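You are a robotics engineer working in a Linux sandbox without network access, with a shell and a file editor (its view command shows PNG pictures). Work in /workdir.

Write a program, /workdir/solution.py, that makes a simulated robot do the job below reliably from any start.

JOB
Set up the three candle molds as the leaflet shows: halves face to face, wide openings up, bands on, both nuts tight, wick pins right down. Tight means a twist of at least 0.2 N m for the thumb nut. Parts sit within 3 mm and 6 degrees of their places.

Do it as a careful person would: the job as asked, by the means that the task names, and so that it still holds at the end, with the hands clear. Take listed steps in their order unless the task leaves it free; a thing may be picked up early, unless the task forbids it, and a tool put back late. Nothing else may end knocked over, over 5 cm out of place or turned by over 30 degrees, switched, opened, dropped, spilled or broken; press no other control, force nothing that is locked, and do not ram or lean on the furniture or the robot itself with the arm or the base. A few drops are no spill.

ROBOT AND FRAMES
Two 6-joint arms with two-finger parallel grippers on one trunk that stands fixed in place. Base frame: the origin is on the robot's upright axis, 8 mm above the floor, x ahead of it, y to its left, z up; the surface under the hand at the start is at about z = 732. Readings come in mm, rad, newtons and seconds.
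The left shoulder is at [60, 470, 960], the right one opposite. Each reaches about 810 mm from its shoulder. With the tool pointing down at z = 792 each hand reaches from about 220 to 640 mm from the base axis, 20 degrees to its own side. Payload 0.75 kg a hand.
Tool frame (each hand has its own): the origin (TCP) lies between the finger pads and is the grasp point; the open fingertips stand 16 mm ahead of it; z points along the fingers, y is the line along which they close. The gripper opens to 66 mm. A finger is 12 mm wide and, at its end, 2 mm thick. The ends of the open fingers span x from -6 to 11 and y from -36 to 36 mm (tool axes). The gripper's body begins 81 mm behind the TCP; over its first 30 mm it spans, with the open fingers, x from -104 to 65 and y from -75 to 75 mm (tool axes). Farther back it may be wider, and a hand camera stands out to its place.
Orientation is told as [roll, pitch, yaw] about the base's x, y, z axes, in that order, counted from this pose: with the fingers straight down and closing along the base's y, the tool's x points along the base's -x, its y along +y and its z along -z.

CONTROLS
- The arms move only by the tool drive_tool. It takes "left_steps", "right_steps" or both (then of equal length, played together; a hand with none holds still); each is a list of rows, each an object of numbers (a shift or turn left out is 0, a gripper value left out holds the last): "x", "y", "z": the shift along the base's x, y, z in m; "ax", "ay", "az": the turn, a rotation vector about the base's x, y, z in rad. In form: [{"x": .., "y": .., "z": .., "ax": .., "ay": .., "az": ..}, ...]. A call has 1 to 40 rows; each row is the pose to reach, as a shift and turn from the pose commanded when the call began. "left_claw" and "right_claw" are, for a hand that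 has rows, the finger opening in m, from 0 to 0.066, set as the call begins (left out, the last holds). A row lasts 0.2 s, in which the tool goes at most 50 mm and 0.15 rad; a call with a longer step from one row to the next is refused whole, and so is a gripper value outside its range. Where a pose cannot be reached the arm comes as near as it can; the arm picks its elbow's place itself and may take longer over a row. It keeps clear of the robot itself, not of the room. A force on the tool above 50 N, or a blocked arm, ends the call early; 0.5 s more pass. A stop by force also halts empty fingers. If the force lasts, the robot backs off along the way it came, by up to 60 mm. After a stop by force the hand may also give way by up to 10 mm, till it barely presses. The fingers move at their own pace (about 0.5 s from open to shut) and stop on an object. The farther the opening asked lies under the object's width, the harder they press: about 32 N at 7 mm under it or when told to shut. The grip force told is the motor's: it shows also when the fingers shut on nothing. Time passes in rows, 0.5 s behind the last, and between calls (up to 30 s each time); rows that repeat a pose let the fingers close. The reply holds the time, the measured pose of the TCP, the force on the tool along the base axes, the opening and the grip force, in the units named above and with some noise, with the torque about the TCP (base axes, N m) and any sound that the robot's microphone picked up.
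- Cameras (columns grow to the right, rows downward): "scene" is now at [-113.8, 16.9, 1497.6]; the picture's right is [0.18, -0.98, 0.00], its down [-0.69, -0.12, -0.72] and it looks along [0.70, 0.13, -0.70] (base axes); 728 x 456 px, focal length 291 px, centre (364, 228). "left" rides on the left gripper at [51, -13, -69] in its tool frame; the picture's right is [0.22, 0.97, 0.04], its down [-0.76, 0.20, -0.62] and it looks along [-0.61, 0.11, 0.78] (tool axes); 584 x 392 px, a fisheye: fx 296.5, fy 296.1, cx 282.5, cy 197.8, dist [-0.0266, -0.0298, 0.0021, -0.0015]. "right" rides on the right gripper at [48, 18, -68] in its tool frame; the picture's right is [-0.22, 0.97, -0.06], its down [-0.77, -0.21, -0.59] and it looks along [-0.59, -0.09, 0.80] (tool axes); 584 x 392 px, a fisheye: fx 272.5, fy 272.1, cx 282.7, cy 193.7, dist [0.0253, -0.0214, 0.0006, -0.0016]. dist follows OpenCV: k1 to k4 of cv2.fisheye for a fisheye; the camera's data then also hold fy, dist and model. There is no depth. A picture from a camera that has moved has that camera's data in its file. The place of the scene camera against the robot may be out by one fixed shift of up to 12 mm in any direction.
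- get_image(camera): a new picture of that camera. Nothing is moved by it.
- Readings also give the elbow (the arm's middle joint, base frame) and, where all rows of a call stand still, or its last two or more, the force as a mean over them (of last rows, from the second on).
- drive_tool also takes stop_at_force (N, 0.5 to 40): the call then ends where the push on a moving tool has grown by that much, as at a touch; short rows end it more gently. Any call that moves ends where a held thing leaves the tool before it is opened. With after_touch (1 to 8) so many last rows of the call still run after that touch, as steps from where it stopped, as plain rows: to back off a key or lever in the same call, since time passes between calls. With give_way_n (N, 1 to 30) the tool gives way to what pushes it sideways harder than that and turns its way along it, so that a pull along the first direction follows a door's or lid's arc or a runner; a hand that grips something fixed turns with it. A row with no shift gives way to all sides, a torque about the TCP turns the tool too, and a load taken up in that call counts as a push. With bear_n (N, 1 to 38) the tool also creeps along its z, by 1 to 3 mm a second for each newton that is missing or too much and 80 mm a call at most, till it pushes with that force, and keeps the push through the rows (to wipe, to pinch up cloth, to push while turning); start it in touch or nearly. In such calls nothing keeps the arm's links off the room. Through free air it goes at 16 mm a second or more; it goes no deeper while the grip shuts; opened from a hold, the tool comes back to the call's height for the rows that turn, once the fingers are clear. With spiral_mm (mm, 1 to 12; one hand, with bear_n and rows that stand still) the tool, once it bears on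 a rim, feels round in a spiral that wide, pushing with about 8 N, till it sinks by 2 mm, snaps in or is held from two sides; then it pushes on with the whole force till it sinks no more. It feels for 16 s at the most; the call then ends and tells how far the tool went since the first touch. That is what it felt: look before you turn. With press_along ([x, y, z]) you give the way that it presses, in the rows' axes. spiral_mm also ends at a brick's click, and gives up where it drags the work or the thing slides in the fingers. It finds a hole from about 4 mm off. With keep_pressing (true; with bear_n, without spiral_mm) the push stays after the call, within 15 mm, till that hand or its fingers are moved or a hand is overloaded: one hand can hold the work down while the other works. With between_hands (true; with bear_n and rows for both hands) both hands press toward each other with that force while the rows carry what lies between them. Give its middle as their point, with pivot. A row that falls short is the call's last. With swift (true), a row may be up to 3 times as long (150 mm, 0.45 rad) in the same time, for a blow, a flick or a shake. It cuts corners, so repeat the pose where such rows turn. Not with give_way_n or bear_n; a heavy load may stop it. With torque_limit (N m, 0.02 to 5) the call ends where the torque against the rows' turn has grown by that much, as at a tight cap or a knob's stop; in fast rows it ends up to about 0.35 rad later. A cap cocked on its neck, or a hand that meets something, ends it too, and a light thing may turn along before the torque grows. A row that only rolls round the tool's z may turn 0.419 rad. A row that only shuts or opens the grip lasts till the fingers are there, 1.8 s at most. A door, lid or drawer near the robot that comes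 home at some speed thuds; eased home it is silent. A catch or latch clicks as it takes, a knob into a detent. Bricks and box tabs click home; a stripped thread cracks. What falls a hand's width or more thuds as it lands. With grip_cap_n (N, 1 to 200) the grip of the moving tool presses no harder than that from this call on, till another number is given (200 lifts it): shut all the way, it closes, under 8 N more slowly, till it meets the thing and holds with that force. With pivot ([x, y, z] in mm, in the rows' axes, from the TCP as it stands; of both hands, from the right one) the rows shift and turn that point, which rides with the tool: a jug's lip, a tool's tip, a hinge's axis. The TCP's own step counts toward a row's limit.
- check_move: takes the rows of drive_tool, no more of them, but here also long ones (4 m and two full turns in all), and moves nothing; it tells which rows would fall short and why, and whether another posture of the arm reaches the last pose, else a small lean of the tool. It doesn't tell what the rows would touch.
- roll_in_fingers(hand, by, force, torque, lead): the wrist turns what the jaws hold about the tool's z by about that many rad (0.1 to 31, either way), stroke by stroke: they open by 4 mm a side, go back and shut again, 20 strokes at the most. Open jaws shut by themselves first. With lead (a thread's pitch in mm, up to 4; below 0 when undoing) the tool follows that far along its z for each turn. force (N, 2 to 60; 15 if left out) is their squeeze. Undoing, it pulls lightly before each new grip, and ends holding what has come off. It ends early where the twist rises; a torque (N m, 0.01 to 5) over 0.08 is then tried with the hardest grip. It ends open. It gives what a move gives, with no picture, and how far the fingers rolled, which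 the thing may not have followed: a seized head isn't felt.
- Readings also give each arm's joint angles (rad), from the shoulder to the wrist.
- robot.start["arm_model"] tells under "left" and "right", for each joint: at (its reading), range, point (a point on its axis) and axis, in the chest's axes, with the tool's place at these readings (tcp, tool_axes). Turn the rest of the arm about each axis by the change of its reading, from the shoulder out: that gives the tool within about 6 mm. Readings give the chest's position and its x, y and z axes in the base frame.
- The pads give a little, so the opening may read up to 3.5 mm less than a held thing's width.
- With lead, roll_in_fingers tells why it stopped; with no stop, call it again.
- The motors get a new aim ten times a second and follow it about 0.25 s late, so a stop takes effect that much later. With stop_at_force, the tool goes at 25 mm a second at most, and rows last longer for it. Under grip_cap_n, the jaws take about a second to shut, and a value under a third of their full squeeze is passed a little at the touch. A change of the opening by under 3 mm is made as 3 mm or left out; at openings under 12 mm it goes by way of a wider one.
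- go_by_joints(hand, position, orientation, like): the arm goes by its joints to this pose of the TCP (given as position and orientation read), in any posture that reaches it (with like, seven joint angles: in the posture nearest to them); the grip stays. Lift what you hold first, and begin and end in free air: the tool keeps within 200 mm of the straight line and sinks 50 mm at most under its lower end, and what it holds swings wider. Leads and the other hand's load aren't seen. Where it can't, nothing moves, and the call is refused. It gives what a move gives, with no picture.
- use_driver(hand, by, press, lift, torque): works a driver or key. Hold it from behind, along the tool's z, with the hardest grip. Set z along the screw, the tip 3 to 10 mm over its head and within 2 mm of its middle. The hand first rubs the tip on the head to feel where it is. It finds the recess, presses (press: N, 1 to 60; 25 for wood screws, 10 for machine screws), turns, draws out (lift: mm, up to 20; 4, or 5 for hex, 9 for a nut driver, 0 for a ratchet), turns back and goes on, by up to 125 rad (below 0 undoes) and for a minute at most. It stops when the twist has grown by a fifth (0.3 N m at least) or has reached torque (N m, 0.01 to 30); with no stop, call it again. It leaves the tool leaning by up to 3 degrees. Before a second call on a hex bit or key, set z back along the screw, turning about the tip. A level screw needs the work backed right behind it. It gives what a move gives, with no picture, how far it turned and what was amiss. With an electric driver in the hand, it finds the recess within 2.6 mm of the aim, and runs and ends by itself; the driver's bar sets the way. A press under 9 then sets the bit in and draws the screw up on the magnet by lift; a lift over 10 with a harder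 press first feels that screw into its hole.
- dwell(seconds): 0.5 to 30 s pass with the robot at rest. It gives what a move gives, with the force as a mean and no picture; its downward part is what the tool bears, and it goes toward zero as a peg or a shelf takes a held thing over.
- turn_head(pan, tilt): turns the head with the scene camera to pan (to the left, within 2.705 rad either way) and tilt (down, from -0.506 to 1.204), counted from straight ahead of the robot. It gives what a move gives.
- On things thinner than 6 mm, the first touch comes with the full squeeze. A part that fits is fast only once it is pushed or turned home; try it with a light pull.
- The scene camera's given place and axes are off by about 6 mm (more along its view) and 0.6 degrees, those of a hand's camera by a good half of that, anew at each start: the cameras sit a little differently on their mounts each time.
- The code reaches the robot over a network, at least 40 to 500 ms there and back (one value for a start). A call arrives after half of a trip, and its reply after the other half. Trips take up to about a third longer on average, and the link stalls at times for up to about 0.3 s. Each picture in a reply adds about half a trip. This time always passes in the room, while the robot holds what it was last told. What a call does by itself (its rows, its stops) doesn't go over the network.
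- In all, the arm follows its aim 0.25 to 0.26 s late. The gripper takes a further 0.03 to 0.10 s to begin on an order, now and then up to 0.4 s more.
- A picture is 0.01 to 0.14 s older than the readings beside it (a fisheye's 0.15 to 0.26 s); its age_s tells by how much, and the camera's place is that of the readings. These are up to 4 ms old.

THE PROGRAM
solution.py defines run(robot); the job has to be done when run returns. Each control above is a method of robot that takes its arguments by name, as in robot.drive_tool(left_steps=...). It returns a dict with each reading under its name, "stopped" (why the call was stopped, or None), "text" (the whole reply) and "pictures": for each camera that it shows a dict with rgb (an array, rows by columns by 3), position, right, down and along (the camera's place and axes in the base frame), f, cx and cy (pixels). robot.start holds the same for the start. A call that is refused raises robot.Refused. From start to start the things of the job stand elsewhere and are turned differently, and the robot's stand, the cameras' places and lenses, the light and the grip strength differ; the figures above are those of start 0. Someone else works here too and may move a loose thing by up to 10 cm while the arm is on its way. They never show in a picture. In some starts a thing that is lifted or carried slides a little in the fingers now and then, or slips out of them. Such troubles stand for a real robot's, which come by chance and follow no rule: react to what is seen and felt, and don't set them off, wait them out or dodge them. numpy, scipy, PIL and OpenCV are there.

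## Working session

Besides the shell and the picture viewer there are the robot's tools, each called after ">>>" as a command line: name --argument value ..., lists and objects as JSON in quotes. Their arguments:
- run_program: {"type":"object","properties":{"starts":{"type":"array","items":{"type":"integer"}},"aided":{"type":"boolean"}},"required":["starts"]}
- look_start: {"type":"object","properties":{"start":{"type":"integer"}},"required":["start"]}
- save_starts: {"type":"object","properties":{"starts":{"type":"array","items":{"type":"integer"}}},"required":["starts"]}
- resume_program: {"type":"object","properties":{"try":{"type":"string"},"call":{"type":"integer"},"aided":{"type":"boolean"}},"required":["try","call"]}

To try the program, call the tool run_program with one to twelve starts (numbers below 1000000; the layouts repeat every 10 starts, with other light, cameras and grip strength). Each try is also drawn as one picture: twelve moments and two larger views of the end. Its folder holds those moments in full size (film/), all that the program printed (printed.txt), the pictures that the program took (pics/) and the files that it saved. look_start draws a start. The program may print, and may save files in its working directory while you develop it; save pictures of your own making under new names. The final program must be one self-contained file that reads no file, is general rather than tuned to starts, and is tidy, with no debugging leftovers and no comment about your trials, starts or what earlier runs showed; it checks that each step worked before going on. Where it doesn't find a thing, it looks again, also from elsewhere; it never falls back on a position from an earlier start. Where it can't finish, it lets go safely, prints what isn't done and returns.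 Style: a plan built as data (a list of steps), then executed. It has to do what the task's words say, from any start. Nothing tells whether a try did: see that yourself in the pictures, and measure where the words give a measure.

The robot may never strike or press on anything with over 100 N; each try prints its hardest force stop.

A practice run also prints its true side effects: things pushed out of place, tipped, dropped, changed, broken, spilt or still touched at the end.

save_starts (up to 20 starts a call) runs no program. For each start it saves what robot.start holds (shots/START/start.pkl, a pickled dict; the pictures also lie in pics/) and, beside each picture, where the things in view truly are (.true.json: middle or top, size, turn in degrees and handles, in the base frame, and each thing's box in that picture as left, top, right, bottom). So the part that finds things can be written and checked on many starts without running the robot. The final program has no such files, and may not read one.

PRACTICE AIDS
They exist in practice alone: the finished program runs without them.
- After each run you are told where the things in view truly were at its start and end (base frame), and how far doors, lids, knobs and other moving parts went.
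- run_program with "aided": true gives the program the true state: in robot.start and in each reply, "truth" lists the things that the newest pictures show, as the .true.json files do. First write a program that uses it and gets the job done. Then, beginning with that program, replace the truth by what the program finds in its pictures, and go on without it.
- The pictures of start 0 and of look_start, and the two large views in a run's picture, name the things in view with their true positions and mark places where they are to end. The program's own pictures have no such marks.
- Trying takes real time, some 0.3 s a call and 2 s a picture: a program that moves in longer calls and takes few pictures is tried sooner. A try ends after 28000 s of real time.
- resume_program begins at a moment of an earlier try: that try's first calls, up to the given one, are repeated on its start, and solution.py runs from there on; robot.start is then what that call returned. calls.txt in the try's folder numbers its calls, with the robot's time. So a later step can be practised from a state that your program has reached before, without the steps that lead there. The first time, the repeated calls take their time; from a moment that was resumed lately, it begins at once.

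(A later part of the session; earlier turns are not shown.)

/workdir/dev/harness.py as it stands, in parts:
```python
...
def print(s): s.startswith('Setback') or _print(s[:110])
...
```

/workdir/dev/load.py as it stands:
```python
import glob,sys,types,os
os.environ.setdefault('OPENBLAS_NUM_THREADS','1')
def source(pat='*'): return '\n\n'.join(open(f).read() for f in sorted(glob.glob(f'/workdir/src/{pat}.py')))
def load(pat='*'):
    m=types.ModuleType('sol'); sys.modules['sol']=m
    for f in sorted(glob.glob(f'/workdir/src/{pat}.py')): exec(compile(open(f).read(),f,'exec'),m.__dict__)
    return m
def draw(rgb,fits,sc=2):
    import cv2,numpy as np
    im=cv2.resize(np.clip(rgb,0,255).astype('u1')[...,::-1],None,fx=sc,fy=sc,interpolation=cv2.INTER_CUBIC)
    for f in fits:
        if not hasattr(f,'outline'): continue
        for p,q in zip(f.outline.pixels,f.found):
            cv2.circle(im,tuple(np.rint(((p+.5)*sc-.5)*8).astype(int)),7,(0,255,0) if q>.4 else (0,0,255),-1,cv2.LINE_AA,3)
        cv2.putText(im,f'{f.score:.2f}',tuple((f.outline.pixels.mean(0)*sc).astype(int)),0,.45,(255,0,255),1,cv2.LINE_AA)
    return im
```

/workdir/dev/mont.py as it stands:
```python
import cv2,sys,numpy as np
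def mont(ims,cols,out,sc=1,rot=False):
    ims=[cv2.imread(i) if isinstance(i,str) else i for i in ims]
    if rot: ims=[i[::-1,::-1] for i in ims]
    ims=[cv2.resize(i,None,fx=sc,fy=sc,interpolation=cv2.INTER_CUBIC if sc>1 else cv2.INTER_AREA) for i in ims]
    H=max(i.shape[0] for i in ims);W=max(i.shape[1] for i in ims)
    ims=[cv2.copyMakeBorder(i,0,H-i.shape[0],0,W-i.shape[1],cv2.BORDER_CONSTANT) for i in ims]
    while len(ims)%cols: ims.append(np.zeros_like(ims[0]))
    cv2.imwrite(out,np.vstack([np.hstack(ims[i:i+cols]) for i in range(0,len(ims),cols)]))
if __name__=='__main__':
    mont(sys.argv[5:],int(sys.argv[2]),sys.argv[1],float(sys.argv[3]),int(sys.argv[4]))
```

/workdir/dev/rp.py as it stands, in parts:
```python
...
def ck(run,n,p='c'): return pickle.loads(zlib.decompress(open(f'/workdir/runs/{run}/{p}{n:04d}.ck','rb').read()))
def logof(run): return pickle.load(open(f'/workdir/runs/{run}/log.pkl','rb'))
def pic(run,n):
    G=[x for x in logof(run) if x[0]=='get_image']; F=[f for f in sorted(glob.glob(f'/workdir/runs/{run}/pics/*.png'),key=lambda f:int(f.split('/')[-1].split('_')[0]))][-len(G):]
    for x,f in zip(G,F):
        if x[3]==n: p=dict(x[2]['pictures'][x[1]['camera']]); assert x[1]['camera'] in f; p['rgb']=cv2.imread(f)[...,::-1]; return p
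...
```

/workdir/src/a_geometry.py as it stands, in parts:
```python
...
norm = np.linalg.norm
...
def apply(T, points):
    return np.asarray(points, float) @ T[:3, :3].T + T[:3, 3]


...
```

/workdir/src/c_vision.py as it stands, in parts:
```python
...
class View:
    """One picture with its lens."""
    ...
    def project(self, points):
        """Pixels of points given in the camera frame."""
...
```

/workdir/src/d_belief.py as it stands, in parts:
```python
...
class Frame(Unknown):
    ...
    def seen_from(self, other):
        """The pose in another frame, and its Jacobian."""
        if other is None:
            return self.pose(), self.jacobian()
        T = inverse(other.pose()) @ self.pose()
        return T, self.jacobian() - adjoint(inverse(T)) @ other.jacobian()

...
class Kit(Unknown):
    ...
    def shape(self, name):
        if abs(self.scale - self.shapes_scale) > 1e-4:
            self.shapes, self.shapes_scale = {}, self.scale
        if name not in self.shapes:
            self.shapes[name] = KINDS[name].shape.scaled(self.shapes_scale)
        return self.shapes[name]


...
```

View /workdir/v/a.png

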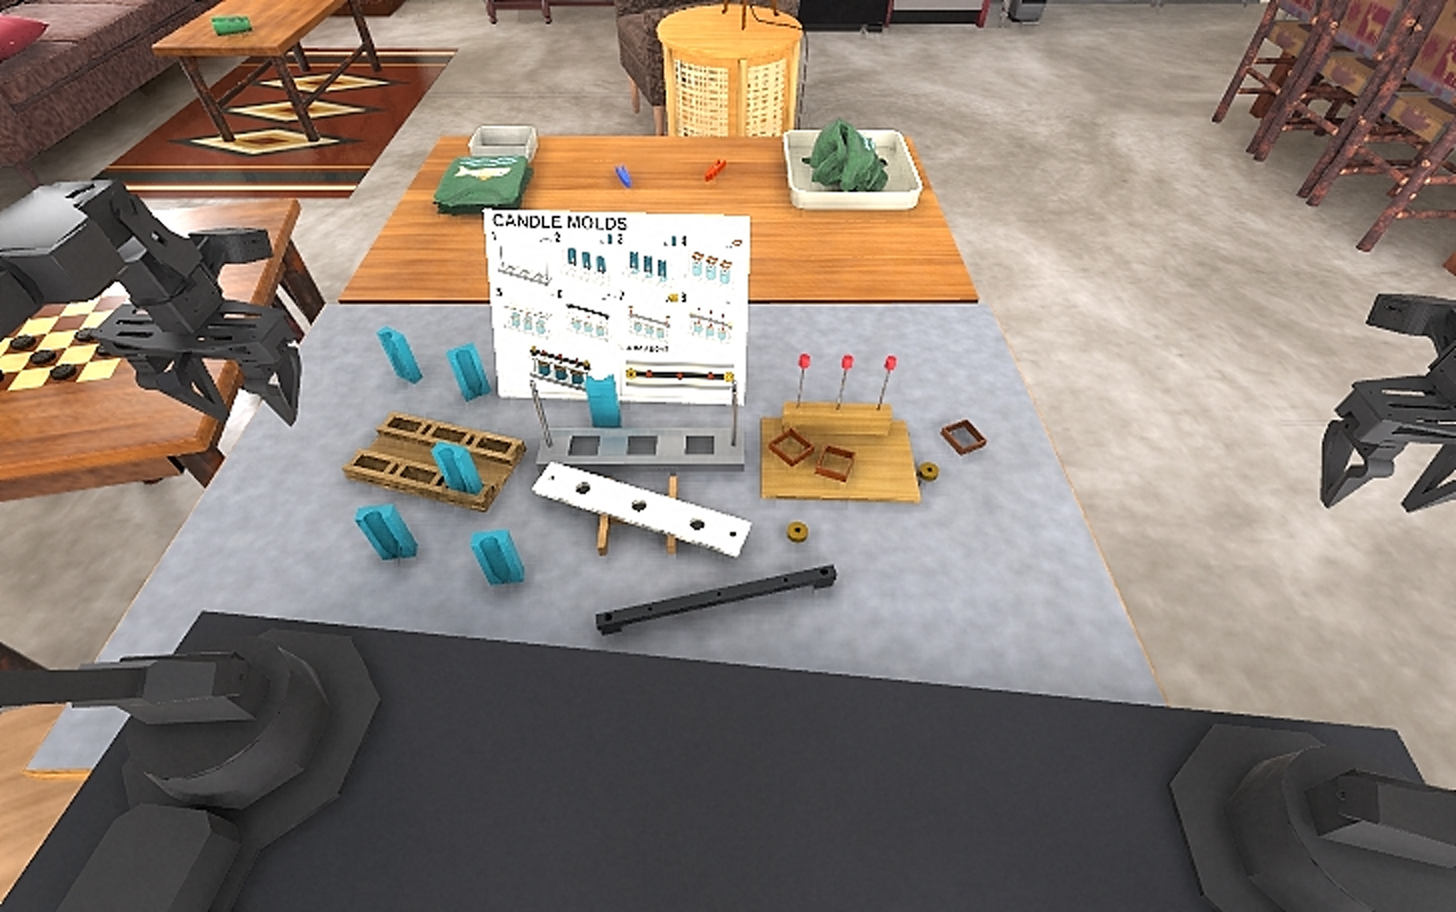

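```bash
cd /workdir && python3 dev/summ.py 024 14; python3 dev/summ.py 021 6; grep -h -B3 -A1 "left the\|thud" runs/02[134]*/trace.txt | cut -c1-170 | head -60
```

```text
024_start21 883 2079s ===== returned cpu 169 | 0 1R 2L 3L 4L 5L 6L 7L 8R 9R3 10RR 11L 12L 13LL2 14 15R6 16 17 18t.54 19t.42 20t.48 21R 22R3 23R2
     105 300s turns half 0.95 by 0 next 0.95
     420 994s sits bridge [0.4 0.2 -2.2 0.4 0.2 -0.1] [0.5 -0.4 0.0]
     472 1142s sits nut [-0.0 0.3 -2.6] [-0.2 -0.3 -0.4]
     581 1418s sits nut [0.8 -0.7 -3.0] [0.1 0.0 0.1]
     583 1424s sits nut [-0.9 0.4 -2.5] [0.2 -0.0 -0.5]
     744 1774s route merit 0.22 left [193.5 133.8 901.6] [290.0 500.0 1040.0] [265.4 89.5 1007.7] 0 110 125 5.54 16 0.69 8 24 2
     767 1814s sits pin [0.3 -0.5 2.3] [0.1 0.8 -0.2]
     843 1977s sits pin [2.5 -0.0 1.2] [1.0 2.2 -0.5]
024_start23 1255 3477s ===== returned cpu 238 | 0 1L 1 2L 3L 3L5 4L4 5LL 6LL 7LL7 8R 9R 9R 10R 10R 11L 12L6 13RL 13L 13L 13L 13L 13L 14 15R 15R 16 17 18t.42 19t.37 20t.60 21R5 22R 23R3
     59 182s TEXT stopped in row 5 (left hand): the arm was blocked; the commanded pose is now the measured one
     62 190s SETBACK a move ended early: stopped in row 5 (left hand): the arm was blocked; the commanded pose is now the measured one
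     105 335s turns half 1.00 by 0 next 0.99
     143 432s SETBACK the half isn't in the fingers as it should be
     163 489s turns half 0.97 by 0 next 0.94
     257 710s turns half 0.84 by 0 next 0.80
     274 761s turns half 0.96 by 0 next 0.94
     314 887s turns half 0.96 by 0 next 0.94
     436 1204s SETBACK the band isn't where it was
     445 1242s lost band [515.6 -230.7 751.3]
     447 1252s lost band [515.6 -306.8 751.0]
     449 1262s lost band [522.1 -222.7 739.7]
     484 1357s SETBACK the band isn't in the fingers as it should be
     659 1826s sits nut [-0.3 1.3 -3.2] [-0.8 -0.6 -0.1]
024_start27 509 1430s ===== returned cpu 133 | 0 1LR 1 1 2L 3L 4L 5L 6L 7L 8R 9R 10 10 10 10 10 10 10 10 10 10
     31 87s turns half 0.95 by 0 next 0.92
     104 267s SETBACK the base is too heavy this far out
     130 337s SETBACK the base is too heavy this far out
     287 742s turns half 0.88 by 180 next 0.89
     313 797s turns half 0.95 by 0 next 0.94
     381 936s lost band [533.4 -100.9 764.3]
     383 941s lost band [534.2 -99.6 762.5]
     385 945s lost band [534.7 -98.6 758.8]
     389 959s turns band 0.89 by 0 next 0.87
     392 972s SETBACK the band can't be reached
     401 1006s turns band 0.89 by 0 next 0.86
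     405 1021s SETBACK the band can't be reached
     414 1056s turns band 0.88 by 0 next 0.88
     418 1073s SETBACK the band can't be reached
024_start28 530 1430s ===== returned cpu 159 | 0 1L 2L 3L 4L 5L 6L2 7LL3 8R5 9R 10R2 11L 12 12 12 12 12 12 12 12 12 12
     103 296s turns half 0.95 by 0 next 0.93
     131 369s turns half 0.98 by 0 next 0.95
     202 548s turns half 0.94 by 0 next 0.92
     230 607s turns half 0.97 by 0 next 0.94
     248 653s turns half 0.94 by 0 next 0.92
     431 1022s SETBACK the bridge can't be reached
     442 1067s SETBACK the bridge can't be reached
     453 1111s SETBACK the bridge can't be reached
     464 1157s SETBACK the bridge can't be reached
     475 1203s SETBACK the bridge can't be reached
     486 1249s SETBACK the bridge can't be reached
     497 1295s SETBACK the bridge can't be reached
     508 1341s SETBACK the bridge can't be reached
     519 1387s SETBACK the bridge can't be reached
021_start21 467 1292s ===== returned cpu 154 | 0 1R 1 2L 2L 2L 2L2 3L 4L 5L 6L3 7LL 7L 7 7 7
     59 156s TEXT stopped in row 3 (right hand): the arm was blocked; the commanded pose is now the measured one
     62 162s SETBACK a move ended early: stopped in row 3 (right hand): the arm was blocked; the commanded pose is now the measured one
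     113 310s SETBACK the half has slipped out
     133 374s SETBACK the fingers missed the half
     145 421s SETBACK the half isn't where it was
     334 850s TEXT heard: thud | stopped in row 6 (left hand): the held thing left the tool; the commanded pose is now the measured one
021_start22 468 1451s ===== returned cpu 118 | 0 1LL 2L 2L 3L 4L 5LL 6L 6L 7L 7 7 7 7 7 7
     102 274s TEXT heard: thud | stopped in row 17 (left hand): the held thing left the tool; the commanded pose is now the measured one
     102 274s SETBACK a move ended early: stopped in row 17 (left hand): the held thing left the tool; the commanded pose is now the measured one
     102 274s SETBACK the half has slipped out
     246 656s TEXT left hand short: row 15 (row 15: the arm would meet the robot's body; short by 7.0 mm and 0.017 rad)
     246 656s SETBACK a move ended early: out of reach
     317 849s SETBACK the half can't be reached
021_start24 45 107s ===== returned cpu 34 | 0
     25 72s TEXT left hand short: row 5 (row 5: the arm would meet the robot's body; short by 20.0 mm and 0.087 rad)
     25 72s SETBACK a move ended early: out of reach
     28 78s TEXT left hand short: row 9 (row 9: the arm would meet the robot's body; short by 7.0 mm and 0.105 rad)
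     28 78s SETBACK a move ended early: out of reach
     31 82s TEXT left hand short: row 2 (row 2: the arm would meet the robot's body; short by 5.0 mm and 0.07 rad)
     31 82s SETBACK a move ended early: out of reach
021_start26 448 1256s ===== returned cpu 126 | 0 1L 1 1 2L 3L2 4R 5L2 6L3 7 7 7 7 7 7 7
     58 150s TEXT stopped in row 3 (right hand): the arm was blocked; the commanded pose is now the measured one
     61 156s SETBACK a move ended early: stopped in row 3 (right hand): the arm was blocked; the commanded pose is now the measured one
     87 217s TEXT stopped in row 4 (right hand): the arm was blocked; the commanded pose is now the measured one
     90 224s SETBACK a move ended early: stopped in row 4 (right hand): the arm was blocked; the commanded pose is now the measured one
     191 467s sits half [3.2 -0.0 -1.3 3.2 -0.3 -1.6] [-0.0 0.3 -0.4]
     301 718s sits half [-0.9 -2.3 -0.6 -0.9 -2.5 -0.5] [1.2 -0.1 -0.2]
331 846s   width 42.10 of 42.01
332 848s ===== holding cpu 109
333 848s   look left *half:0.87/9
334 850s TEXT heard: thud | stopped in row 6 (left hand): the held thing left the tool; the commanded pose is now the measured one
334 850s SETBACK a move ended early: stopped in row 6 (left hand): the held thing left the tool; the commanded pose is now the measured one
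334 850s SETBACK the half has slipped out
--
368 951s   width 41.30 of 42.03
370 953s   look left *half:0.94/0
370 953s put down half [312.0 320.0 729.1]
371 957s TEXT stopped in row 18 (left hand): the held thing left the tool; the commanded pose is now the measured one
371 957s SETBACK a move ended early: stopped in row 18 (left hand): the held thing left the tool; the commanded pose is now the measured one
371 957s SETBACK the half has slipped out
--
99 267s   width 42.10 of 42.90
100 269s ===== holding cpu 40
101 269s   look left *half:0.88/0
102 274s TEXT heard: thud | stopped in row 17 (left hand): the held thing left the tool; the commanded pose is now the measured one
102 274s SETBACK a move ended early: stopped in row 17 (left hand): the held thing left the tool; the commanded pose is now the measured one
102 274s SETBACK the half has slipped out
--
33 112s pick bridge [324.6 115.0 752.0] left rating 0.95 lean 10.00 width 16.33 camera below
35 119s   look left *bridge:1.00/1
38 126s   width 15.60 of 16.33
39 128s TEXT stopped in row 5 (left hand): the held thing left the tool; the commanded pose is now the measured one
39 128s SETBACK the bridge has slipped out
```

```bash
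cd /workdir && grep -n "13 set\|pick nut\|\*nut\|SETBACK\|found nut\|turns nut\|put down nut" runs/024_start23/trace.txt | cut -c1-170 | sed -n 1,70p
```

```text
13:12 46s   found nut [379.7 -304.6 738.2] 0.98 up [-0.0 -0.0 1.0]
14:12 46s   found nut [485.6 -263.7 742.5] 0.83 up [-0.0 0.0 1.0]
50:62 190s SETBACK a move ended early: stopped in row 5 (left hand): the arm was blocked; the commanded pose is now the measured one
102:143 432s SETBACK the half isn't in the fingers as it should be
297:436 1204s SETBACK the band isn't where it was
341:484 1357s SETBACK the band isn't in the fingers as it should be
437:616 1707s ===== 13 set the left nut on its stud cpu 162
438:619 1719s   look right pin:0.46/0 *nut:0.97/2
439:619 1719s   turns nut 0.97 by 0 next 0
441:621 1725s pick nut [380.3 -296.4 743.0] right rating 0.90 lean 15.00 width 28.52 camera above
442:623 1731s   look right *nut:0.99/1
444:628 1740s   look right *nut:0.69/1
445:628 1740s put down nut [392.0 8.0 736.7]
446:630 1747s   look right base:0.62/3 *nut:0.68/0
448:637 1768s   look left *nut:0.93/1
449:637 1768s   turns nut 0.93 by 0 next 0
450:637 1768s pick nut [394.7 9.8 741.7] left rating 0.76 lean 0.00 width 28.52 camera below
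451:639 1775s   look left *nut:0.86/1
454:645 1786s   look left *nut:0.95/0
455:647 1790s   look left base:0.78/9 *nut:0.87/0
457:649 1801s   look right base:0.92/1 *nut:0.81/4
462:659 1826s   look left base:0.85/8 *nut:0.84/1
464:661 1833s   look left base:0.78/1 *nut:0.92/0
466:663 1837s   look left base:0.80/0 *nut:0.97/0
468:663 1837s SETBACK the nut doesn't sit right
471:671 1865s ===== 13 set the left nut on its stud cpu 170
472:674 1878s   look left base:0.97/0 *nut:0.94/1
473:674 1878s   turns nut 0.91 by 0 next 0
475:676 1881s   look left base:0.97/0 *nut:0.94/0
476:676 1881s   turns nut 0.92 by 0 next 0
477:676 1881s pick nut [266.0 149.3 883.1] left rating 1.00 lean 0.00 width 28.53 camera below
478:678 1888s   look left base:0.98/2 *nut:0.78/1
481:683 1897s   look left base:0.95/1 *nut:0.94/1
482:685 1900s   look left base:0.93/1 *nut:0.91/0
484:687 1911s   look right base:0.92/0 *nut:0.88/1
490:697 1935s   look left base:0.90/3 *nut:0.82/1
492:699 1942s   look left base:0.81/0 *nut:0.94/0
494:701 1946s   look left base:0.79/1 *nut:0.95/0
496:701 1946s SETBACK the nut doesn't sit right
499:709 1974s ===== 13 set the left nut on its stud cpu 175
500:712 1987s   look left base:0.97/0 *nut:0.88/1
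501:712 1987s   turns nut 0.88 by 0 next 0
503:714 1990s   look left base:0.97/0 *nut:0.92/0
504:714 1990s   turns nut 0.92 by 0 next 0
505:714 1990s pick nut [263.9 152.6 883.1] left rating 1.00 lean 0.00 width 28.54 camera below
506:716 1998s   look left base:0.76/4 *nut:0.82/1
509:721 2007s   look left base:0.85/4 *nut:0.91/1
510:723 2009s   look left base:0.93/1 *nut:0.89/0
512:725 2020s   look right base:0.90/0 *nut:0.92/2
518:734 2043s   look left base:0.86/9 *nut:0.85/1
520:736 2050s   look left base:0.77/1 *nut:0.93/0
522:738 2054s   look left base:0.80/0 *nut:0.94/0
524:738 2054s SETBACK the nut doesn't sit right
527:746 2082s ===== 13 set the left nut on its stud cpu 181
528:749 2096s   look left base:0.71/0 *nut:0.95/2
529:749 2096s   turns nut 0.95 by 0 next 0
531:751 2100s   look left base:0.97/0 *nut:0.91/1
532:751 2100s   turns nut 0.91 by 0 next 0
533:751 2100s pick nut [260.2 156.6 883.5] left rating 1.00 lean 0.00 width 28.54 camera below
534:753 2107s   look left base:0.74/3 *nut:0.83/1
537:758 2117s   look left base:0.95/3 *nut:0.88/1
538:760 2120s   look left base:0.91/1 *nut:0.90/0
540:762 2130s   look right base:0.92/0 *nut:0.91/3
546:770 2151s   look left base:0.95/0 *nut:0.83/1
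548:772 2159s   look left base:0.76/1 *nut:0.94/0
550:774 2162s   look left base:0.75/0 *nut:0.96/0
552:774 2162s SETBACK the nut doesn't sit right
555:782 2190s ===== 13 set the left nut on its stud cpu 186
556:785 2204s   look left base:0.98/0 *nut:0.88/1
557:785 2204s   turns nut 0.91 by 0 next 0
```

```bash
cd /workdir && python3 - <<'E'
import sys; sys.path.insert(0,'dev')
from rp import *
ims=[]
for run,n in (('024_start23',649),('024_start23',687),('024_start23',725),('024_start23',619),('024_start23',637),('024_start23',645)):
    j=ck(run,n,'l'); p=pic(run,n); v=View(p)
    side=[x for x in logof(run) if x[3]==n][0][1]['camera']; arm=j.arms[side=='right']
    nut=j.focus; T=nut.seen_from(arm.camera)[0]; c=v.project(apply(T,nut.shape.middle)); r=int(26*280/norm(T[:3,3]))
    im=cv2.getRectSubPix(np.ascontiguousarray(p['rgb'][...,::-1]),(2*r,2*r),tuple(c))
    ims.append(cv2.resize(im,(400,400),interpolation=cv2.INTER_CUBIC))
mont(ims,3,'v/a.png')
E
grep -h -A12 '"name": "thumb' shots/0/pics/000_scene.true.json | head -40; python3 - <<'E'
import json,glob
for s in range(20):
    for f in glob.glob(f'/workdir/shots/{s}/pics/*.true.json'):
        d=json.load(open(f)); d=d if isinstance(d,list) else d.get('things',d)
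        for t in d:
            if 'nut' in str(t.get('name','')): print(s,f[-20:],t)
E
```

```text
{"time_s": 0.0, "things": [{"name": "mold base", "centre": [582.0, 75.0, 803.0], "size": [288.0, 69.0, 142.0], "yaw": -92.0, "tilt": 0, "foot_top_z": [732.0, 874.0], "box": [343, 219, 428, 259]}, {"name": "mold half", "centre": [728.0, 307.0, 775.0], "size": [40.0, 21.0, 86.0], "yaw": -81.0, "tilt": 0, "foot_top_z": [732.0, 819.0], "box": [327, 193, 337, 213]}, {"name": "mold half", "centre": [488.0, 536.0, 775.0], "size": [40.0, 21.0, 86.0], "yaw": 11.0, "tilt": 0, "foot_top_z": [732.0, 819.0], "box": [241, 225, 257, 251]}, {"name": "mold half", "centre": [490.0, 269.0, 775.0], "size": [40.0, 21.0, 86.0], "yaw": -49.0, "tilt": 0, "foot_top_z": [732.0, 819.0], "box": [316, 236, 331, 261]}, {"name": "mold half", "centre": [728.0, 394.0, 775.0], "size": [40.0, 21.0, 86.0], "yaw": -105.0, "tilt": 0, "foot_top_z": [732.0, 819.0]}, {"name": "mold half", "centre": [416.0, 403.0, 775.0], "size": [40.0, 21.0, 86.0], "yaw": -94.0, "tilt": 0, "foot_top_z": [732.0, 819.0], "box": [267, 247, 286, 271]}, {"name": "mold half", "centre": [429.0, 338.0, 775.0], "size": [40.0, 21.0, 86.0], "yaw": -24.0, "tilt": 0, "foot_top_z": [732.0, 819.0], "box": [289, 245, 306, 273]}, {"name": "mold band", "centre": [528.0, -135.0, 747.0], "size": [48.0, 44.0, 13.0], "yaw": 62.0, "tilt": 0, "foot_top_z": [740.0, 753.0], "box": [436, 254, 455, 271]}, {"name": "wick pin", "centre": [608.0, -167.0, 806.0], "size": [14.0, 14.0, 132.0], "yaw": -91.0, "tilt": 2, "foot_top_z": [740.0, 873.0]}, {"name": "mold band", "centre": [529.0, -225.0, 747.0], "size": [48.0, 44.0, 13.0], "yaw": -69.0, "tilt": 0, "foot_top_z": [740.0, 753.0], "box": [464, 259, 484, 274]}, {"name": "wick pin", "centre": [631.0, -218.0, 806.0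], "size": [14.0, 14.0, 132.0], "yaw": -80.0, "tilt": 1, "foot_top_z": [740.0, 873.0]}, {"name": "mold band", "centre": [500.0, -392.0, 739.0], "size": [48.0, 44.0, 13.0], "yaw": 105.0, "tilt": 0, "foot_top_z": [732.0, 746.0], "box": [517, 275, 540, 290]}, {"name": "wick pin", "centre": [640.0, -274.0, 806.0], "size": [14.0, 14.0, 132.0], "yaw": -100.0, "tilt": 1, "foot_top_z": [740.0, 873.0]}, {"name": "pouring plate", "centre": [440.0, 36.0, 757.0], "size": [288.0, 50.0, 8.0], "yaw": 85.0, "tilt": 0, "foot_top_z": [753.0, 761.0], "box": [345, 258, 438, 291]}, {"name": "pin bridge", "centre": [372.0, 61.0, 752.0], "size": [288.0, 15.0, 25.0], "yaw": 84.0, "tilt": 0, "foot_top_z": [740.0, 765.0], "box": [334, 276, 429, 308]}, {"name": "thumb nut", "centre": [424.0, -155.0, 739.0], "size": [27.0, 27.0, 13.0], "yaw": 19.0, "tilt": 0, "foot_top_z": [732.0, 746.0], "box": [447, 286, 457, 295]}]}
0 /000_scene.true.json {'name': 'thumb nut', 'centre': [424.0, -155.0, 739.0], 'size': [27.0, 27.0, 13.0], 'yaw': 19.0, 'tilt': 0, 'foot_top_z': [732.0, 746.0], 'box': [447, 286, 457, 295]}
0 /000_right.true.json {'name': 'thumb nut', 'centre': [424.0, -155.0, 739.0], 'size': [27.0, 27.0, 13.0], 'yaw': 19.0, 'tilt': 0, 'foot_top_z': [732.0, 746.0], 'box': [250, 125, 269, 145]}
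0 s/000_left.true.json {'name': 'thumb nut', 'centre': [424.0, -155.0, 739.0], 'size': [27.0, 27.0, 13.0], 'yaw': 19.0, 'tilt': 0, 'foot_top_z': [732.0, 746.0], 'box': [39, 52, 61, 79]}
1 /000_scene.true.json {'name': 'thumb nut', 'centre': [406.0, -108.0, 737.0], 'size': [28.0, 28.0, 14.0], 'yaw': -180.0, 'tilt': 0, 'foot_top_z': [730.0, 744.0], 'box': [431, 282, 440, 291]}
1 /000_right.true.json {'name': 'thumb nut', 'centre': [406.0, -108.0, 737.0], 'size': [28.0, 28.0, 14.0], 'yaw': -180.0, 'tilt': 0, 'foot_top_z': [730.0, 744.0], 'box': [295, 153, 313, 172]}
1 s/000_left.true.json {'name': 'thumb nut', 'centre': [406.0, -108.0, 737.0], 'size': [28.0, 28.0, 14.0], 'yaw': -180.0, 'tilt': 0, 'foot_top_z': [730.0, 744.0], 'box': [76, 18, 103, 46]}
2 /000_scene.true.json {'name': 'thumb nut', 'centre': [477.0, -305.0, 754.0], 'size': [29.0, 29.0, 14.0], 'yaw': 95.0, 'tilt': 0, 'foot_top_z': [747.0, 761.0], 'box': [424, 184, 434, 193]}
2 /000_right.true.json {'name': 'thumb nut', 'centre': [477.0, -305.0, 754.0], 'size': [29.0, 29.0, 14.0], 'yaw': 95.0, 'tilt': 0, 'foot_top_z': [747.0, 761.0], 'box': [279, 110, 303, 134]}
2 s/000_left.true.json {'name': 'thumb nut', 'centre': [477.0, -305.0, 754.0], 'size': [29.0, 29.0, 14.0], 'yaw': 95.0, 'tilt': 0, 'foot_top_z': [747.0, 761.0], 'box': [54, 141, 70, 161]}
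3 /000_scene.true.json {'name': 'thumb nut', 'centre': [481.0, -257.0, 755.0], 'size': [28.0, 28.0, 14.0], 'yaw': 123.0, 'tilt': 0, 'foot_top_z': [748.0, 762.0], 'box': [479, 231, 490, 241]}
3 /000_right.true.json {'name': 'thumb nut', 'centre': [481.0, -257.0, 755.0], 'size': [28.0, 28.0, 14.0], 'yaw': 123.0, 'tilt': 0, 'foot_top_z': [748.0, 762.0], 'box': [270, 176, 288, 195]}
3 s/000_left.true.json {'name': 'thumb nut', 'centre': [481.0, -257.0, 755.0], 'size': [28.0, 28.0, 14.0], 'yaw': 123.0, 'tilt': 0, 'foot_top_z': [748.0, 762.0], 'box': [15, 116, 35, 141]}
4 /000_scene.true.json {'name': 'thumb nut', 'centre': [409.0, -32.0, 743.0], 'size': [28.0, 28.0, 14.0], 'yaw': -7.0, 'tilt': 0, 'foot_top_z': [736.0, 750.0], 'box': [443, 287, 455, 298]}
4 /000_right.true.json {'name': 'thumb nut', 'centre': [409.0, -32.0, 743.0], 'size': [28.0, 28.0, 14.0], 'yaw': -7.0, 'tilt': 0, 'foot_top_z': [736.0, 750.0], 'box': [292, 95, 313, 117]}
4 s/000_left.true.json {'name': 'thumb nut', 'centre': [409.0, -32.0, 743.0], 'size': [28.0, 28.0, 14.0], 'yaw': -7.0, 'tilt': 0, 'foot_top_z': [736.0, 750.0], 'box': [70, 82, 91, 106]}
5 /000_scene.true.json {'name': 'thumb nut', 'centre': [427.0, -181.0, 742.0], 'size': [26.0, 26.0, 13.0], 'yaw': -109.0, 'tilt': 0, 'foot_top_z': [735.0, 749.0], 'box': [458, 234, 470, 245]}
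5 /000_right.true.json {'name': 'thumb nut', 'centre': [427.0, -181.0, 742.0], 'size': [26.0, 26.0, 13.0], 'yaw': -109.0, 'tilt': 0, 'foot_top_z': [735.0, 749.0], 'box': [293, 78, 320, 106]}
5 s/000_left.true.json {'name': 'thumb nut', 'centre': [427.0, -181.0, 742.0], 'size': [26.0, 26.0, 13.0], 'yaw': -109.0, 'tilt': 0, 'foot_top_z': [735.0, 749.0], 'box': [41, 18, 67, 49]}
6 /000_scene.true.json {'name': 'thumb nut', 'centre': [453.0, -172.0, 757.0], 'size': [28.0, 28.0, 14.0], 'yaw': -177.0, 'tilt': 0, 'foot_top_z': [750.0, 764.0], 'box': [486, 222, 499, 234]}
6 /000_scene.true.json {'name': 'thumb nut', 'centre': [517.0, 337.0, 765.0], 'size': [28.0, 28.0, 14.0], 'yaw': -20.0, 'tilt': 0, 'foot_top_z': [758.0, 772.0], 'box': [298, 171, 308, 181]}
6 /000_right.true.json {'name': 'thumb nut', 'centre': [453.0, -172.0, 757.0], 'size': [28.0, 28.0, 14.0], 'yaw': -177.0, 'tilt': 0, 'foot_top_z': [750.0, 764.0], 'box': [229, 170, 253, 194]}
6 /000_right.true.json {'name': 'thumb nut', 'centre': [517.0, 337.0, 765.0], 'size': [28.0, 28.0, 14.0], 'yaw': -20.0, 'tilt': 0, 'foot_top_z': [758.0, 772.0], 'box': [584, 143, 602, 166]}
6 s/000_left.true.json {'name': 'thumb nut', 'centre': [453.0, -172.0, 757.0], 'size': [28.0, 28.0, 14.0], 'yaw': -177.0, 'tilt': 0, 'foot_top_z': [750.0, 764.0], 'box': [27, 67, 47, 91]}
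6 s/000_left.true.json {'name': 'thumb nut', 'centre': [517.0, 337.0, 765.0], 'size': [28.0, 28.0, 14.0], 'yaw': -20.0, 'tilt': 0, 'foot_top_z': [758.0, 772.0], 'box': [320, 148, 340, 167]}
7 /000_scene.true.json {'name': 'thumb nut', 'centre': [484.0, -149.0, 763.0], 'size': [30.0, 30.0, 15.0], 'yaw': 142.0, 'tilt': 0, 'foot_top_z': [756.0, 771.0], 'box': [415, 266, 428, 278]}
7 /000_right.true.json {'name': 'thumb nut', 'centre': [484.0, -149.0, 763.0], 'size': [30.0, 30.0, 15.0], 'yaw': 142.0, 'tilt': 0, 'foot_top_z': [756.0, 771.0], 'box': [245, 141, 267, 162]}
7 s/000_left.true.json {'name': 'thumb nut', 'centre': [484.0, -149.0, 763.0], 'size': [30.0, 30.0, 15.0], 'yaw': 142.0, 'tilt': 0, 'foot_top_z': [756.0, 771.0], 'box': [109, 142, 127, 158]}
8 /000_scene.true.json {'name': 'thumb nut', 'centre': [550.0, -216.0, 761.0], 'size': [29.0, 29.0, 14.0], 'yaw': -112.0, 'tilt': 0, 'foot_top_z': [754.0, 768.0], 'box': [394, 234, 404, 244]}
8 /000_right.true.json {'name': 'thumb nut', 'centre': [550.0, -216.0, 761.0], 'size': [29.0, 29.0, 14.0], 'yaw': -112.0, 'tilt': 0, 'foot_top_z': [754.0, 768.0], 'box': [262, 196, 282, 215]}
8 s/000_left.true.json {'name': 'thumb nut', 'centre': [550.0, -216.0, 761.0], 'size': [29.0, 29.0, 14.0], 'yaw': -112.0, 'tilt': 0, 'foot_top_z': [754.0, 768.0], 'box': [60, 181, 76, 199]}
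9 /000_scene.true.json {'name': 'thumb nut', 'centre': [311.0, -101.0, 750.0], 'size': [28.0, 28.0, 14.0], 'yaw': 0.0, 'tilt': 0, 'foot_top_z': [743.0, 757.0], 'box': [363, 290, 374, 302]}
9 /000_right.true.json {'name': 'thumb nut', 'centre': [311.0, -101.0, 750.0], 'size': [28.0, 28.0, 14.0], 'yaw': 0.0, 'tilt': 0, 'foot_top_z': [743.0, 757.0], 'box': [341, 25, 362, 45]}
9 s/000_left.true.json {'name': 'thumb nut', 'centre': [311.0, -101.0, 750.0], 'size': [28.0, 28.0, 14.0], 'yaw': 0.0, 'tilt': 0, 'foot_top_z': [743.0, 757.0], 'box': [111, 35, 137, 61]}
10 /000_scene.true.json {'name': 'thumb nut', 'centre': [424.0, -155.0, 739.0], 'size': [27.0, 27.0, 13.0], 'yaw': 19.0, 'tilt': 0, 'foot_top_z': [732.0, 746.0], 'box': [475, 244, 487, 255]}
10 /000_right.true.json {'name': 'thumb nut', 'centre': [424.0, -155.0, 739.0], 'size': [27.0, 27.0, 13.0], 'yaw': 19.0, 'tilt': 0, 'foot_top_z': [732.0, 746.0], 'box': [304, 134, 325, 156]}
10 s/000_left.true.json {'name': 'thumb nut', 'centre': [424.0, -155.0, 739.0], 'size': [27.0, 27.0, 13.0], 'yaw': 19.0, 'tilt': 0, 'foot_top_z': [732.0, 746.0], 'box': [78, 82, 99, 104]}
11 /000_scene.true.json {'name': 'thumb nut', 'centre': [406.0, -108.0, 737.0], 'size': [28.0, 28.0, 14.0], 'yaw': -180.0, 'tilt': 0, 'foot_top_z': [730.0, 744.0], 'box': [408, 323, 420, 335]}
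11 /000_right.true.json {'name': 'thumb nut', 'centre': [406.0, -108.0, 737.0], 'size': [28.0, 28.0, 14.0], 'yaw': -180.0, 'tilt': 0, 'foot_top_z': [730.0, 744.0], 'box': [305, 106, 329, 131]}
11 s/000_left.true.json {'name': 'thumb nut', 'centre': [406.0, -108.0, 737.0], 'size': [28.0, 28.0, 14.0], 'yaw': -180.0, 'tilt': 0, 'foot_top_z': [730.0, 744.0], 'box': [94, 78, 114, 98]}
12 /000_scene.true.json {'name': 'thumb nut', 'centre': [477.0, -305.0, 754.0], 'size': [29.0, 29.0, 14.0], 'yaw': 95.0, 'tilt': 0, 'foot_top_z': [747.0, 761.0], 'box': [487, 263, 500, 274]}
12 /000_right.true.json {'name': 'thumb nut', 'centre': [477.0, -305.0, 754.0], 'size': [29.0, 29.0, 14.0], 'yaw': 95.0, 'tilt': 0, 'foot_top_z': [747.0, 761.0], 'box': [241, 177, 258, 194]}
12 s/000_left.true.json {'name': 'thumb nut', 'centre': [477.0, -305.0, 754.0], 'size': [29.0, 29.0, 14.0], 'yaw': 95.0, 'tilt': 0, 'foot_top_z': [747.0, 761.0], 'box': [44, 125, 60, 144]}
13 /000_scene.true.json {'name': 'thumb nut', 'centre': [481.0, -257.0, 755.0], 'size': [28.0, 28.0, 14.0], 'yaw': 123.0, 'tilt': 0, 'foot_top_z': [748.0, 762.0], 'box': [464, 216, 475, 226]}
13 /000_right.true.json {'name': 'thumb nut', 'centre': [481.0, -257.0, 755.0], 'size': [28.0, 28.0, 14.0], 'yaw': 123.0, 'tilt': 0, 'foot_top_z': [748.0, 762.0], 'box': [260, 152, 278, 170]}
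13 s/000_left.true.json {'name': 'thumb nut', 'centre': [481.0, -257.0, 755.0], 'size': [28.0, 28.0, 14.0], 'yaw': 123.0, 'tilt': 0, 'foot_top_z': [748.0, 762.0], 'box': [21, 119, 42, 143]}
14 /000_scene.true.json {'name': 'thumb nut', 'centre': [409.0, -32.0, 743.0], 'size': [28.0, 28.0, 14.0], 'yaw': -7.0, 'tilt': 0, 'foot_top_z': [736.0, 750.0], 'box': [388, 215, 399, 227]}
14 /000_right.true.json {'name': 'thumb nut', 'centre': [409.0, -32.0, 743.0], 'size': [28.0, 28.0, 14.0], 'yaw': -7.0, 'tilt': 0, 'foot_top_z': [736.0, 750.0], 'box': [348, 100, 374, 126]}
14 s/000_left.true.json {'name': 'thumb nut', 'centre': [409.0, -32.0, 743.0], 'size': [28.0, 28.0, 14.0], 'yaw': -7.0, 'tilt': 0, 'foot_top_z': [736.0, 750.0], 'box': [120, 50, 139, 70]}
15 /000_scene.true.json {'name': 'thumb nut', 'centre': [427.0, -181.0, 742.0], 'size': [26.0, 26.0, 13.0], 'yaw': -109.0, 'tilt': 0, 'foot_top_z': [735.0, 749.0], 'box': [456, 228, 467, 238]}
15 /000_right.true.json {'name': 'thumb nut', 'centre': [427.0, -181.0, 742.0], 'size': [26.0, 26.0, 13.0], 'yaw': -109.0, 'tilt': 0, 'foot_top_z': [735.0, 749.0], 'box': [324, 90, 347, 112]}
15 s/000_left.true.json {'name': 'thumb nut', 'centre': [427.0, -181.0, 742.0], 'size': [26.0, 26.0, 13.0], 'yaw': -109.0, 'tilt': 0, 'foot_top_z': [735.0, 749.0], 'box': [79, 90, 99, 112]}
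16 /000_scene.true.json {'name': 'thumb nut', 'centre': [453.0, -172.0, 757.0], 'size': [28.0, 28.0, 14.0], 'yaw': -177.0, 'tilt': 0, 'foot_top_z': [750.0, 764.0], 'box': [446, 277, 458, 288]}
16 /000_scene.true.json {'name': 'thumb nut', 'centre': [517.0, 337.0, 765.0], 'size': [28.0, 28.0, 14.0], 'yaw': -20.0, 'tilt': 0, 'foot_top_z': [758.0, 772.0], 'box': [264, 245, 275, 255]}
16 /000_right.true.json {'name': 'thumb nut', 'centre': [453.0, -172.0, 757.0], 'size': [28.0, 28.0, 14.0], 'yaw': -177.0, 'tilt': 0, 'foot_top_z': [750.0, 764.0], 'box': [204, 159, 225, 180]}
16 /000_right.true.json {'name': 'thumb nut', 'centre': [517.0, 337.0, 765.0], 'size': [28.0, 28.0, 14.0], 'yaw': -20.0, 'tilt': 0, 'foot_top_z': [758.0, 772.0], 'box': [538, 102, 557, 125]}
16 s/000_left.true.json {'name': 'thumb nut', 'centre': [453.0, -172.0, 757.0], 'size': [28.0, 28.0, 14.0], 'yaw': -177.0, 'tilt': 0, 'foot_top_z': [750.0, 764.0], 'box': [42, 78, 61, 99]}
16 s/000_left.true.json {'name': 'thumb nut', 'centre': [517.0, 337.0, 765.0], 'size': [28.0, 28.0, 14.0], 'yaw': -20.0, 'tilt': 0, 'foot_top_z': [758.0, 772.0], 'box': [307, 179, 323, 195]}
17 /000_scene.true.json {'name': 'thumb nut', 'centre': [484.0, -149.0, 763.0], 'size': [30.0, 30.0, 15.0], 'yaw': 142.0, 'tilt': 0, 'foot_top_z': [756.0, 771.0], 'box': [403, 186, 414, 197]}
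17 /000_right.true.json {'name': 'thumb nut', 'centre': [484.0, -149.0, 763.0], 'size': [30.0, 30.0, 15.0], 'yaw': 142.0, 'tilt': 0, 'foot_top_z': [756.0, 771.0], 'box': [302, 165, 326, 187]}
17 s/000_left.true.json {'name': 'thumb nut', 'centre': [484.0, -149.0, 763.0], 'size': [30.0, 30.0, 15.0], 'yaw': 142.0, 'tilt': 0, 'foot_top_z': [756.0, 771.0], 'box': [69, 128, 87, 147]}
18 /000_scene.true.json {'name': 'thumb nut', 'centre': [550.0, -216.0, 761.0], 'size': [29.0, 29.0, 14.0], 'yaw': -112.0, 'tilt': 0, 'foot_top_z': [754.0, 768.0], 'box': [447, 273, 458, 283]}
18 /000_right.true.json {'name': 'thumb nut', 'centre': [550.0, -216.0, 761.0], 'size': [29.0, 29.0, 14.0], 'yaw': -112.0, 'tilt': 0, 'foot_top_z': [754.0, 768.0], 'box': [293, 215, 312, 234]}
18 s/000_left.true.json {'name': 'thumb nut', 'centre': [550.0, -216.0, 761.0], 'size': [29.0, 29.0, 14.0], 'yaw': -112.0, 'tilt': 0, 'foot_top_z': [754.0, 768.0]}
19 /000_scene.true.json {'name': 'thumb nut', 'centre': [311.0, -101.0, 750.0], 'size': [28.0, 28.0, 14.0], 'yaw': 0.0, 'tilt': 0, 'foot_top_z': [743.0, 757.0], 'box': [433, 302, 445, 315]}
19 /000_right.true.json {'name': 'thumb nut', 'centre': [311.0, -101.0, 750.0], 'size': [28.0, 28.0, 14.0], 'yaw': 0.0, 'tilt': 0, 'foot_top_z': [743.0, 757.0], 'box': [366, 36, 393, 61]}
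19 s/000_left.true.json {'name': 'thumb nut', 'centre': [311.0, -101.0, 750.0], 'size': [28.0, 28.0, 14.0], 'yaw': 0.0, 'tilt': 0, 'foot_top_z': [743.0, 757.0], 'box': [167, 46, 192, 72]}
```

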